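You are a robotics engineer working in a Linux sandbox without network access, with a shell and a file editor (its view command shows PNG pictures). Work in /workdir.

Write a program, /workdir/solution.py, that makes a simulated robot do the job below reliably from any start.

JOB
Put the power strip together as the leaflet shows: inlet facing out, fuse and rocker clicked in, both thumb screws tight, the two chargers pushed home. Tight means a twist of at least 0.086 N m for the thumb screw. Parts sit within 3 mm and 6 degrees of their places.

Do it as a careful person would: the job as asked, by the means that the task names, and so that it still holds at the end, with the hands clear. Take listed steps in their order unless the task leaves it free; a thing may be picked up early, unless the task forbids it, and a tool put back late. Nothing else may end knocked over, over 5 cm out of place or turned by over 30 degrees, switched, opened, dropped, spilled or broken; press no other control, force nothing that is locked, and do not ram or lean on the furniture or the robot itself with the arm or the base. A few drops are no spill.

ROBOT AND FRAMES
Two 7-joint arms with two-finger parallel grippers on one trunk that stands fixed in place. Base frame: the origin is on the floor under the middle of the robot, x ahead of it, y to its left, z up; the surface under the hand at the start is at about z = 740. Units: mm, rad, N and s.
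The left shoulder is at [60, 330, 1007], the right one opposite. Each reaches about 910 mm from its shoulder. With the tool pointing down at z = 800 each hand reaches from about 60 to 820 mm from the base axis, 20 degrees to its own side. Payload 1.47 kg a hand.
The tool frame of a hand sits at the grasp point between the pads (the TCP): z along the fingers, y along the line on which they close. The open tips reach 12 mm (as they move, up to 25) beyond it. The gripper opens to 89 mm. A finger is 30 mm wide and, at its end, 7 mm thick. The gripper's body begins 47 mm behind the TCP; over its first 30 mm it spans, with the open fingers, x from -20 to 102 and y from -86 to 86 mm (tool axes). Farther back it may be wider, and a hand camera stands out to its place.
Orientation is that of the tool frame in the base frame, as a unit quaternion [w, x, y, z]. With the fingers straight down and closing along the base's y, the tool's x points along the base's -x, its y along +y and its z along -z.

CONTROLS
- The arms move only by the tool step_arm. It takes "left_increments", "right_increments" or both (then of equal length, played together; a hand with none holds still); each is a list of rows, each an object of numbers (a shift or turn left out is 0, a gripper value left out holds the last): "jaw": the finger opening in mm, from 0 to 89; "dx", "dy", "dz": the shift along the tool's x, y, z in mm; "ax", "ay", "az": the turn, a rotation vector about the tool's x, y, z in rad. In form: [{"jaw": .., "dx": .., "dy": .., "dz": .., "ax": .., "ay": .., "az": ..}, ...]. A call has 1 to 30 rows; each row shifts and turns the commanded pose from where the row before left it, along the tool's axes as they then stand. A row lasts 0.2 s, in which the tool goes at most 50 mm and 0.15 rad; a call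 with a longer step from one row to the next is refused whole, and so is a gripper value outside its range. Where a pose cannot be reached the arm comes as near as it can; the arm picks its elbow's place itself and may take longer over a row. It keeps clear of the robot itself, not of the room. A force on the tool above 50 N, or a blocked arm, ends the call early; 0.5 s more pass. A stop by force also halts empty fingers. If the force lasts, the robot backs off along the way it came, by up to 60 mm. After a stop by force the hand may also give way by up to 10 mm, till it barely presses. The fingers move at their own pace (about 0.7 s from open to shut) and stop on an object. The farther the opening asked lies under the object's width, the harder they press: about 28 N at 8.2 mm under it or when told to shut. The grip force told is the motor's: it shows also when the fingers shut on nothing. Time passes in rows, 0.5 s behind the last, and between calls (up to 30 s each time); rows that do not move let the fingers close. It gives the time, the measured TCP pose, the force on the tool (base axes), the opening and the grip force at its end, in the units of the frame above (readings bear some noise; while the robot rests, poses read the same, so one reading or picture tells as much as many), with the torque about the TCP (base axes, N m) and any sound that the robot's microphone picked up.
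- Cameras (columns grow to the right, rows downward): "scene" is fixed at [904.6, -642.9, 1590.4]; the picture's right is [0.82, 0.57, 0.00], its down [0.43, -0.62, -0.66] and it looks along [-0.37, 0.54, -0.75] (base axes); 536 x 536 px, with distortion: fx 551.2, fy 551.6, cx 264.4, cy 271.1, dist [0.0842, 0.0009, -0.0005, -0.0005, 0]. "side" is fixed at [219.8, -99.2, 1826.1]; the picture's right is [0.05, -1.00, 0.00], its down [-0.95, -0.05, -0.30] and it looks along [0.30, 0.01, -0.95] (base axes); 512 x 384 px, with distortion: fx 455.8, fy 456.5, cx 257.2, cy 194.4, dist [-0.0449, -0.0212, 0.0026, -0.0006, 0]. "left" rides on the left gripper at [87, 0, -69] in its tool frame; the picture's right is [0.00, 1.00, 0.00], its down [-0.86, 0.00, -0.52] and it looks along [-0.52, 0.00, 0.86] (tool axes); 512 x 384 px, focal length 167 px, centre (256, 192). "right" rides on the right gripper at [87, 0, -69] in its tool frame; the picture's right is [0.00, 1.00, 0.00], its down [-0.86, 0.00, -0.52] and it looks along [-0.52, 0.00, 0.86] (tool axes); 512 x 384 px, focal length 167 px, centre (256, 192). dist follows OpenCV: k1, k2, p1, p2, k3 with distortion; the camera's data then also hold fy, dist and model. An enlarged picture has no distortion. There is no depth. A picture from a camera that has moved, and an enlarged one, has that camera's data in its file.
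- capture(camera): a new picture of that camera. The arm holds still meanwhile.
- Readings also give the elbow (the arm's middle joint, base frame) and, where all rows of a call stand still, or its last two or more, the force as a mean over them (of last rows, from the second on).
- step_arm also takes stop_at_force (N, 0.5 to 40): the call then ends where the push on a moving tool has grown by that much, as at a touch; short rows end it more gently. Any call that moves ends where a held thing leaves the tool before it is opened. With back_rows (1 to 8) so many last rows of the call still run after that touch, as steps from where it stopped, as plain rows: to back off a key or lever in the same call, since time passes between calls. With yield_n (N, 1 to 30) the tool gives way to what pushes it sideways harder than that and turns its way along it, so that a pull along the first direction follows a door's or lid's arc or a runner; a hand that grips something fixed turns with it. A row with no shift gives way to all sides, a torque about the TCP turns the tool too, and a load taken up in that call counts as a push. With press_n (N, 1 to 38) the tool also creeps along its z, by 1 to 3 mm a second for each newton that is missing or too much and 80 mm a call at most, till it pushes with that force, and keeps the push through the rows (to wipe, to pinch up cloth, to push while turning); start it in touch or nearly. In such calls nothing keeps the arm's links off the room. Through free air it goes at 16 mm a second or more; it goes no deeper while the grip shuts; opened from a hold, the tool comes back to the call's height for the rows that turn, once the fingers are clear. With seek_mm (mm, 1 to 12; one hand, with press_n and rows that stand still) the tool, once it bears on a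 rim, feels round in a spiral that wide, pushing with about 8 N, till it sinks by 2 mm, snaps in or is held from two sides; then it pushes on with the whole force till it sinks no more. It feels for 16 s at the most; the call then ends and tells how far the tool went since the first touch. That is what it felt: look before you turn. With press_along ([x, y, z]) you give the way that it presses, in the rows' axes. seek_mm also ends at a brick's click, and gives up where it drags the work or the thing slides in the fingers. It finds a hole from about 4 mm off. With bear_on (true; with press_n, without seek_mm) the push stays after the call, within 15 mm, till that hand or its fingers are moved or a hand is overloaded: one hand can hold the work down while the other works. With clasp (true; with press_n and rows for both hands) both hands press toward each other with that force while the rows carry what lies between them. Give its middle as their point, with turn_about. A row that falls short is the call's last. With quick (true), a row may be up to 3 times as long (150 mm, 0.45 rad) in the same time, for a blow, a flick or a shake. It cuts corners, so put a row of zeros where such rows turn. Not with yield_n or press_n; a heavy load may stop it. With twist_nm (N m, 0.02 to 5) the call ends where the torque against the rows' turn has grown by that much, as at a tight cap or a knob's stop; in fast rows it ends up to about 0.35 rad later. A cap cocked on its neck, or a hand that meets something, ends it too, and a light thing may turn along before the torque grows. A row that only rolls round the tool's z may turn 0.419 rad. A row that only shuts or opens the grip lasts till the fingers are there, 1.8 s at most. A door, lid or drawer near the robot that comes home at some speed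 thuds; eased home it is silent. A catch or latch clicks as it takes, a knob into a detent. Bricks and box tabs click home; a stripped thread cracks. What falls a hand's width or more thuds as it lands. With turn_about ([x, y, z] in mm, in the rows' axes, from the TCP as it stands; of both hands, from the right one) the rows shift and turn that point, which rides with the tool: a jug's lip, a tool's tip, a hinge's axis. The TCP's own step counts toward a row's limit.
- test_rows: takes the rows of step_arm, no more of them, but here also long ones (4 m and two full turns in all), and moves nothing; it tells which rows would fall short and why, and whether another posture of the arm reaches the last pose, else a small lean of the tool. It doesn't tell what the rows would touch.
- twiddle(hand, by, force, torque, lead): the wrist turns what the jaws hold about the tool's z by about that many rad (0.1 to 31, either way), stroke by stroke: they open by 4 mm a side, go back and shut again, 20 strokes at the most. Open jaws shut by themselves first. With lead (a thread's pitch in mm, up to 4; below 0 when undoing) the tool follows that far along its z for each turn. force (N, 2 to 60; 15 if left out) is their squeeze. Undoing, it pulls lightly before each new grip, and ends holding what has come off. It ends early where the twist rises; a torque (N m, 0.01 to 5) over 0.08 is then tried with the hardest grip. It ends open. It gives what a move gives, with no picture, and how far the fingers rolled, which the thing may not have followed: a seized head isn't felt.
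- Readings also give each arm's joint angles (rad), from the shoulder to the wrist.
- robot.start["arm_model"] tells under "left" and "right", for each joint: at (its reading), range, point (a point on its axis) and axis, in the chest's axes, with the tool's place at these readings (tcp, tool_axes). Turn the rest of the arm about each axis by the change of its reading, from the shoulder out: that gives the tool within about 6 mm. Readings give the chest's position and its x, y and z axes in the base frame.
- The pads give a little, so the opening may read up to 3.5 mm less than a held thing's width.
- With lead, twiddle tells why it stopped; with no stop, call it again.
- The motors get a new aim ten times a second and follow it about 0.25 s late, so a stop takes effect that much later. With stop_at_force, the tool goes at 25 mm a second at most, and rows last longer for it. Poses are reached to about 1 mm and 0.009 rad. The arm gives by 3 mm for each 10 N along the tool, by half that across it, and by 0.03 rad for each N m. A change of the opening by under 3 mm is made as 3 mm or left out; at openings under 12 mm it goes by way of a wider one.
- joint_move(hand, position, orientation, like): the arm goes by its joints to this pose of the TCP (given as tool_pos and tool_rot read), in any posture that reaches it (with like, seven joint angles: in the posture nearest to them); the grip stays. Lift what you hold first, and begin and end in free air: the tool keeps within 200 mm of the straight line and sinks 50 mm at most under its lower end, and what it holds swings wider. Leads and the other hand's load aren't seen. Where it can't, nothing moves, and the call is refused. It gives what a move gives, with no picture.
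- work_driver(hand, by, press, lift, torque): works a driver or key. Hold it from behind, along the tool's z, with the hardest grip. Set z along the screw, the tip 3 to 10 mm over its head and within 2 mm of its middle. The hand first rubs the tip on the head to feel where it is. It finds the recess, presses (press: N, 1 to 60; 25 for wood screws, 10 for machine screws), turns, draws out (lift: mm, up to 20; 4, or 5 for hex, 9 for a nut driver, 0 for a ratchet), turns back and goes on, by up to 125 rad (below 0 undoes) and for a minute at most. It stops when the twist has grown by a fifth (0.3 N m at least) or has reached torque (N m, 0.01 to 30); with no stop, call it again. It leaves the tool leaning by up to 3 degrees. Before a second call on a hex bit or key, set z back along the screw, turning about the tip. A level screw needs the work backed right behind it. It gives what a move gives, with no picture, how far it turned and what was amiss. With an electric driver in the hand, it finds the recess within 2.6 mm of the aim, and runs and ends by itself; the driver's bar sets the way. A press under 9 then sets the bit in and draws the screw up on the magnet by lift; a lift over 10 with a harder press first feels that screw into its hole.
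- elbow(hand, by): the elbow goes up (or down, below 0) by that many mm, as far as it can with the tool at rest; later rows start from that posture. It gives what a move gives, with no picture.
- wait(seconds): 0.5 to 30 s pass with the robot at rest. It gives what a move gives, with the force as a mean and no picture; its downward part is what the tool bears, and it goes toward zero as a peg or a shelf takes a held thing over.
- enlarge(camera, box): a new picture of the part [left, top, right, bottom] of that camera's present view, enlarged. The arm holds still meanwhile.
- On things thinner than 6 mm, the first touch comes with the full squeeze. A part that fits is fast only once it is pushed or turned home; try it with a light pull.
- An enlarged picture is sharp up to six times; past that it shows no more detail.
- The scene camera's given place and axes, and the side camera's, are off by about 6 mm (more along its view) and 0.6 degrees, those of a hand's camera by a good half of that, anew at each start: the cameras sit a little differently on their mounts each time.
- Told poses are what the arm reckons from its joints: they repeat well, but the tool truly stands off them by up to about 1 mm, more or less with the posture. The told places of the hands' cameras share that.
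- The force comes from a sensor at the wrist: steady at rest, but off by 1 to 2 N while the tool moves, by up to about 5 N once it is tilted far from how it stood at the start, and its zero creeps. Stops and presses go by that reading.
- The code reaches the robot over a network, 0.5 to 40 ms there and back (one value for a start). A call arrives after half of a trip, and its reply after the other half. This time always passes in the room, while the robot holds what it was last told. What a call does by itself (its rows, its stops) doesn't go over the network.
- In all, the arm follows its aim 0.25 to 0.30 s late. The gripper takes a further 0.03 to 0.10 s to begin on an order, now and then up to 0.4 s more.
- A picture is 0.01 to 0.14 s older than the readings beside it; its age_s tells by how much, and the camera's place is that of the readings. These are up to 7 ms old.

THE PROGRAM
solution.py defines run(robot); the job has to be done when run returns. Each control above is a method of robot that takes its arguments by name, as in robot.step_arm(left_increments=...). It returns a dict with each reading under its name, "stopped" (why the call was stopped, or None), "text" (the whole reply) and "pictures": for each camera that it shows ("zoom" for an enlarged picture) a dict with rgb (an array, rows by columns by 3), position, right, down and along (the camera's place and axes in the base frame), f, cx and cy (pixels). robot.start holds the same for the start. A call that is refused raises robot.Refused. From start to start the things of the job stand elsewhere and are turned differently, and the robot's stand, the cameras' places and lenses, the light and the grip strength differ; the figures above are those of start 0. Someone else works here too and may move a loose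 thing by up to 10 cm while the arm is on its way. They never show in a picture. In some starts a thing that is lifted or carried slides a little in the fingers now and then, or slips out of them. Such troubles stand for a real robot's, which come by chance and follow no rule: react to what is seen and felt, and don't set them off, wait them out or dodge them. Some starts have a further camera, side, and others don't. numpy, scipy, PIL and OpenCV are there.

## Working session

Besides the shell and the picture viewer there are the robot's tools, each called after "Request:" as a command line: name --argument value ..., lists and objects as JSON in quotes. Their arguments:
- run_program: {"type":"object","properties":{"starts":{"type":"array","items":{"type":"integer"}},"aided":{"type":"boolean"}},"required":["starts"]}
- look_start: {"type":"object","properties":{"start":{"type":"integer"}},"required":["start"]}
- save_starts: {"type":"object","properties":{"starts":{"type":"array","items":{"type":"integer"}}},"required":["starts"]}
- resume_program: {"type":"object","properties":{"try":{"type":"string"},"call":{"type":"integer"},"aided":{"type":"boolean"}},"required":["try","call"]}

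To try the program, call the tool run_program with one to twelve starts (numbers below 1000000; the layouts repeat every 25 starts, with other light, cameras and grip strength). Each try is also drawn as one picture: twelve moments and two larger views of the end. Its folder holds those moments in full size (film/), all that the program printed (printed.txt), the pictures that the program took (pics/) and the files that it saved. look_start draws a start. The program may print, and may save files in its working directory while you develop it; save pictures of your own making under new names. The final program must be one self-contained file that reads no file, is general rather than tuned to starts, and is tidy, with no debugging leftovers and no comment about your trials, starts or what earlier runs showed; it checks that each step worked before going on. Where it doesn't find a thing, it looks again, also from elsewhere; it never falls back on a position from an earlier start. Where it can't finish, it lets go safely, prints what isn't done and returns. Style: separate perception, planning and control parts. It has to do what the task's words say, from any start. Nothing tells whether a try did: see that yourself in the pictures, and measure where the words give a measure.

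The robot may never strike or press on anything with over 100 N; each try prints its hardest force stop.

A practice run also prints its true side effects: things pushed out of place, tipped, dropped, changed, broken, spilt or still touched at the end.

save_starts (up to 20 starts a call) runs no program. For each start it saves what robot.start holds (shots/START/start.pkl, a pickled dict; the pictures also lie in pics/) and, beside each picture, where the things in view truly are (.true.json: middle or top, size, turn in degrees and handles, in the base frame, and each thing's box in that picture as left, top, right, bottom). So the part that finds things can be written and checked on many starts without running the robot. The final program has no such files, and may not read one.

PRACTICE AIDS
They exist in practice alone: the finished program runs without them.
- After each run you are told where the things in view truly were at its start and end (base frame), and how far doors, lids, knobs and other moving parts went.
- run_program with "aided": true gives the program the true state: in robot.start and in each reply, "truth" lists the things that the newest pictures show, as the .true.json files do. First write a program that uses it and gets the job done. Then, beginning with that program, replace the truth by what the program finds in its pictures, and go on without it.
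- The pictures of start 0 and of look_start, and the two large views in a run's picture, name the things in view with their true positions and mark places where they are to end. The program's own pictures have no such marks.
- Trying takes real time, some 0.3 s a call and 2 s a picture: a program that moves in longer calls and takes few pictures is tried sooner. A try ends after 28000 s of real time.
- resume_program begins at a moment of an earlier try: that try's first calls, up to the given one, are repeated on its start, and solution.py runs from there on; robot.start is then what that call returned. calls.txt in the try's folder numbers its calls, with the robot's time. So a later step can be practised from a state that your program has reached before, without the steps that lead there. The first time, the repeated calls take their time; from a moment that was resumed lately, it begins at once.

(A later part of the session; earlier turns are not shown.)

View /workdir/v/a.png

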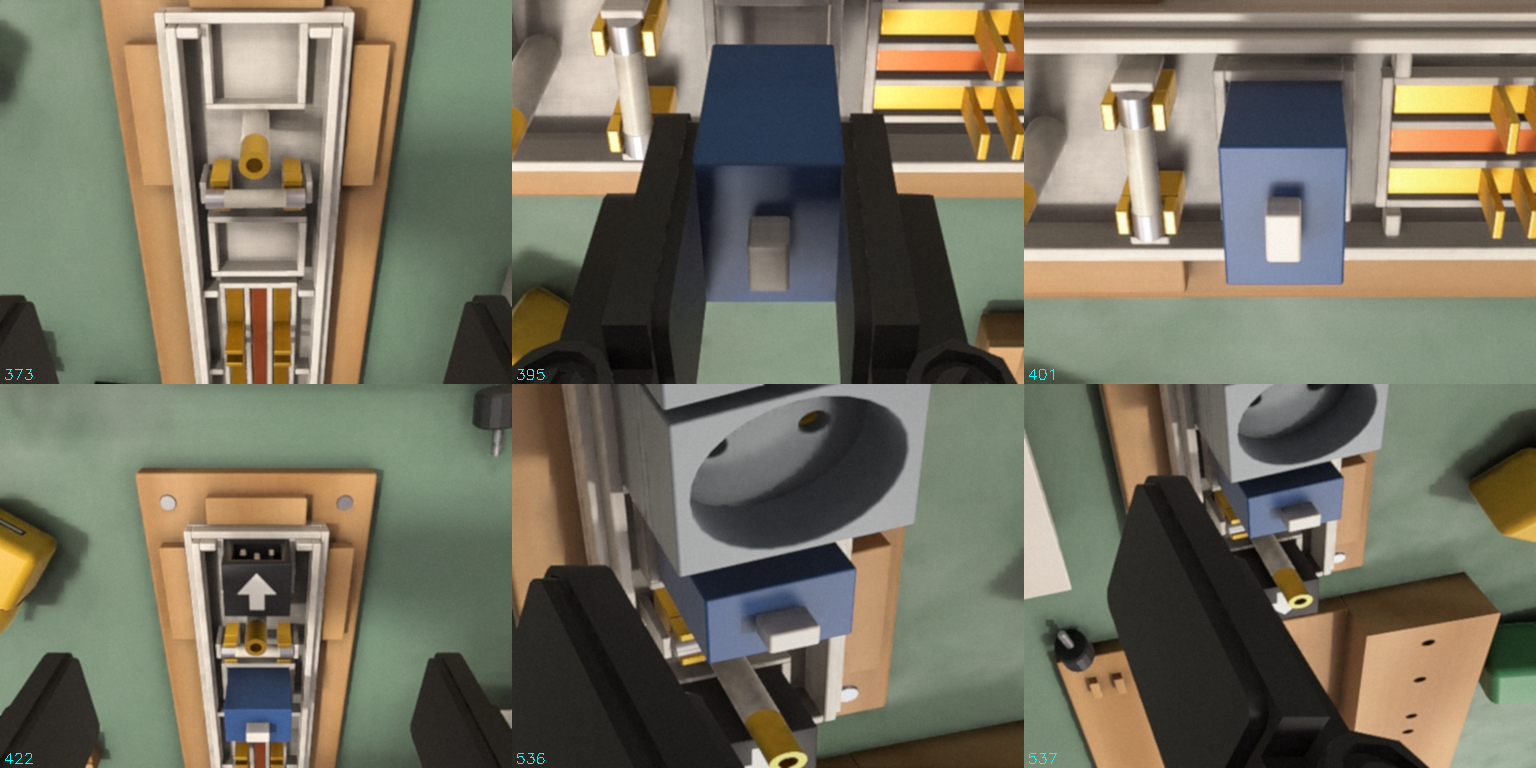

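```bash
cd /workdir && for d in runs/056_* runs/057_*; do cmp -s $d/solution.py solution.py || echo "DIFFERENT $d"; echo "$(basename $d): $(grep -v 'is assembled' $d/printed.txt | uniq -c | cut -c6-75 | tr '\n' ';')"; done; python3 -m py_compile solution.py && echo compiles; grep -nE "^(import|from) " solution.py
```

```text
056_start8003:  1 socket cup: a part isn't where it was;
056_start8105:  1 socket cup: the part slipped from the fingers; 1 thumb screw: a part isn't where it was; 9 thumb screw: no grip on the thumb screw was found; 1 Giving up: no grip on the thumb screw was found; 1 Not done: thumb screw, green charger, yellow charger;
056_start8206: 
056_start8308:  1 socket cup: a part isn't where it was;
056_start8409:  1 socket cup: a part isn't where it was;
056_start8510: 
056_start8612: 
056_start8713: 
056_start8817: 
056_start8919: 
056_start9120: 
056_start9224:  1 inlet: the fingers shut to 0.0 mm, not on the inlet;
057_start10300: 
057_start10401:  1 green charger: a move fell short: stopped in row 5 (right hand): th;
057_start10502: 
057_start10604:  2 rail: the part slipped from the fingers; 1 cover: the part slipped from the fingers;
057_start10707: 
057_start10811:  1 rail: the part slipped from the fingers;
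057_start10914:  1 rail: the part slipped from the fingers;
057_start11015: 
057_start11116: 
057_start11218:  1 rail: the part slipped from the fingers; 1 switch block: the part slipped from the fingers;
057_start11321:  1 socket cup: the part slipped from the fingers;
057_start11422: 
compiles
10:import itertools
11:import re
12:from contextlib import suppress
13:from dataclasses import dataclass, replace
14:from functools import cached_property, lru_cache
16:import cv2
17:import numpy as np
18:from scipy.sparse.csgraph import dijkstra
19:from scipy.spatial import KDTree
20:from scipy.spatial.transform import Rotation
```

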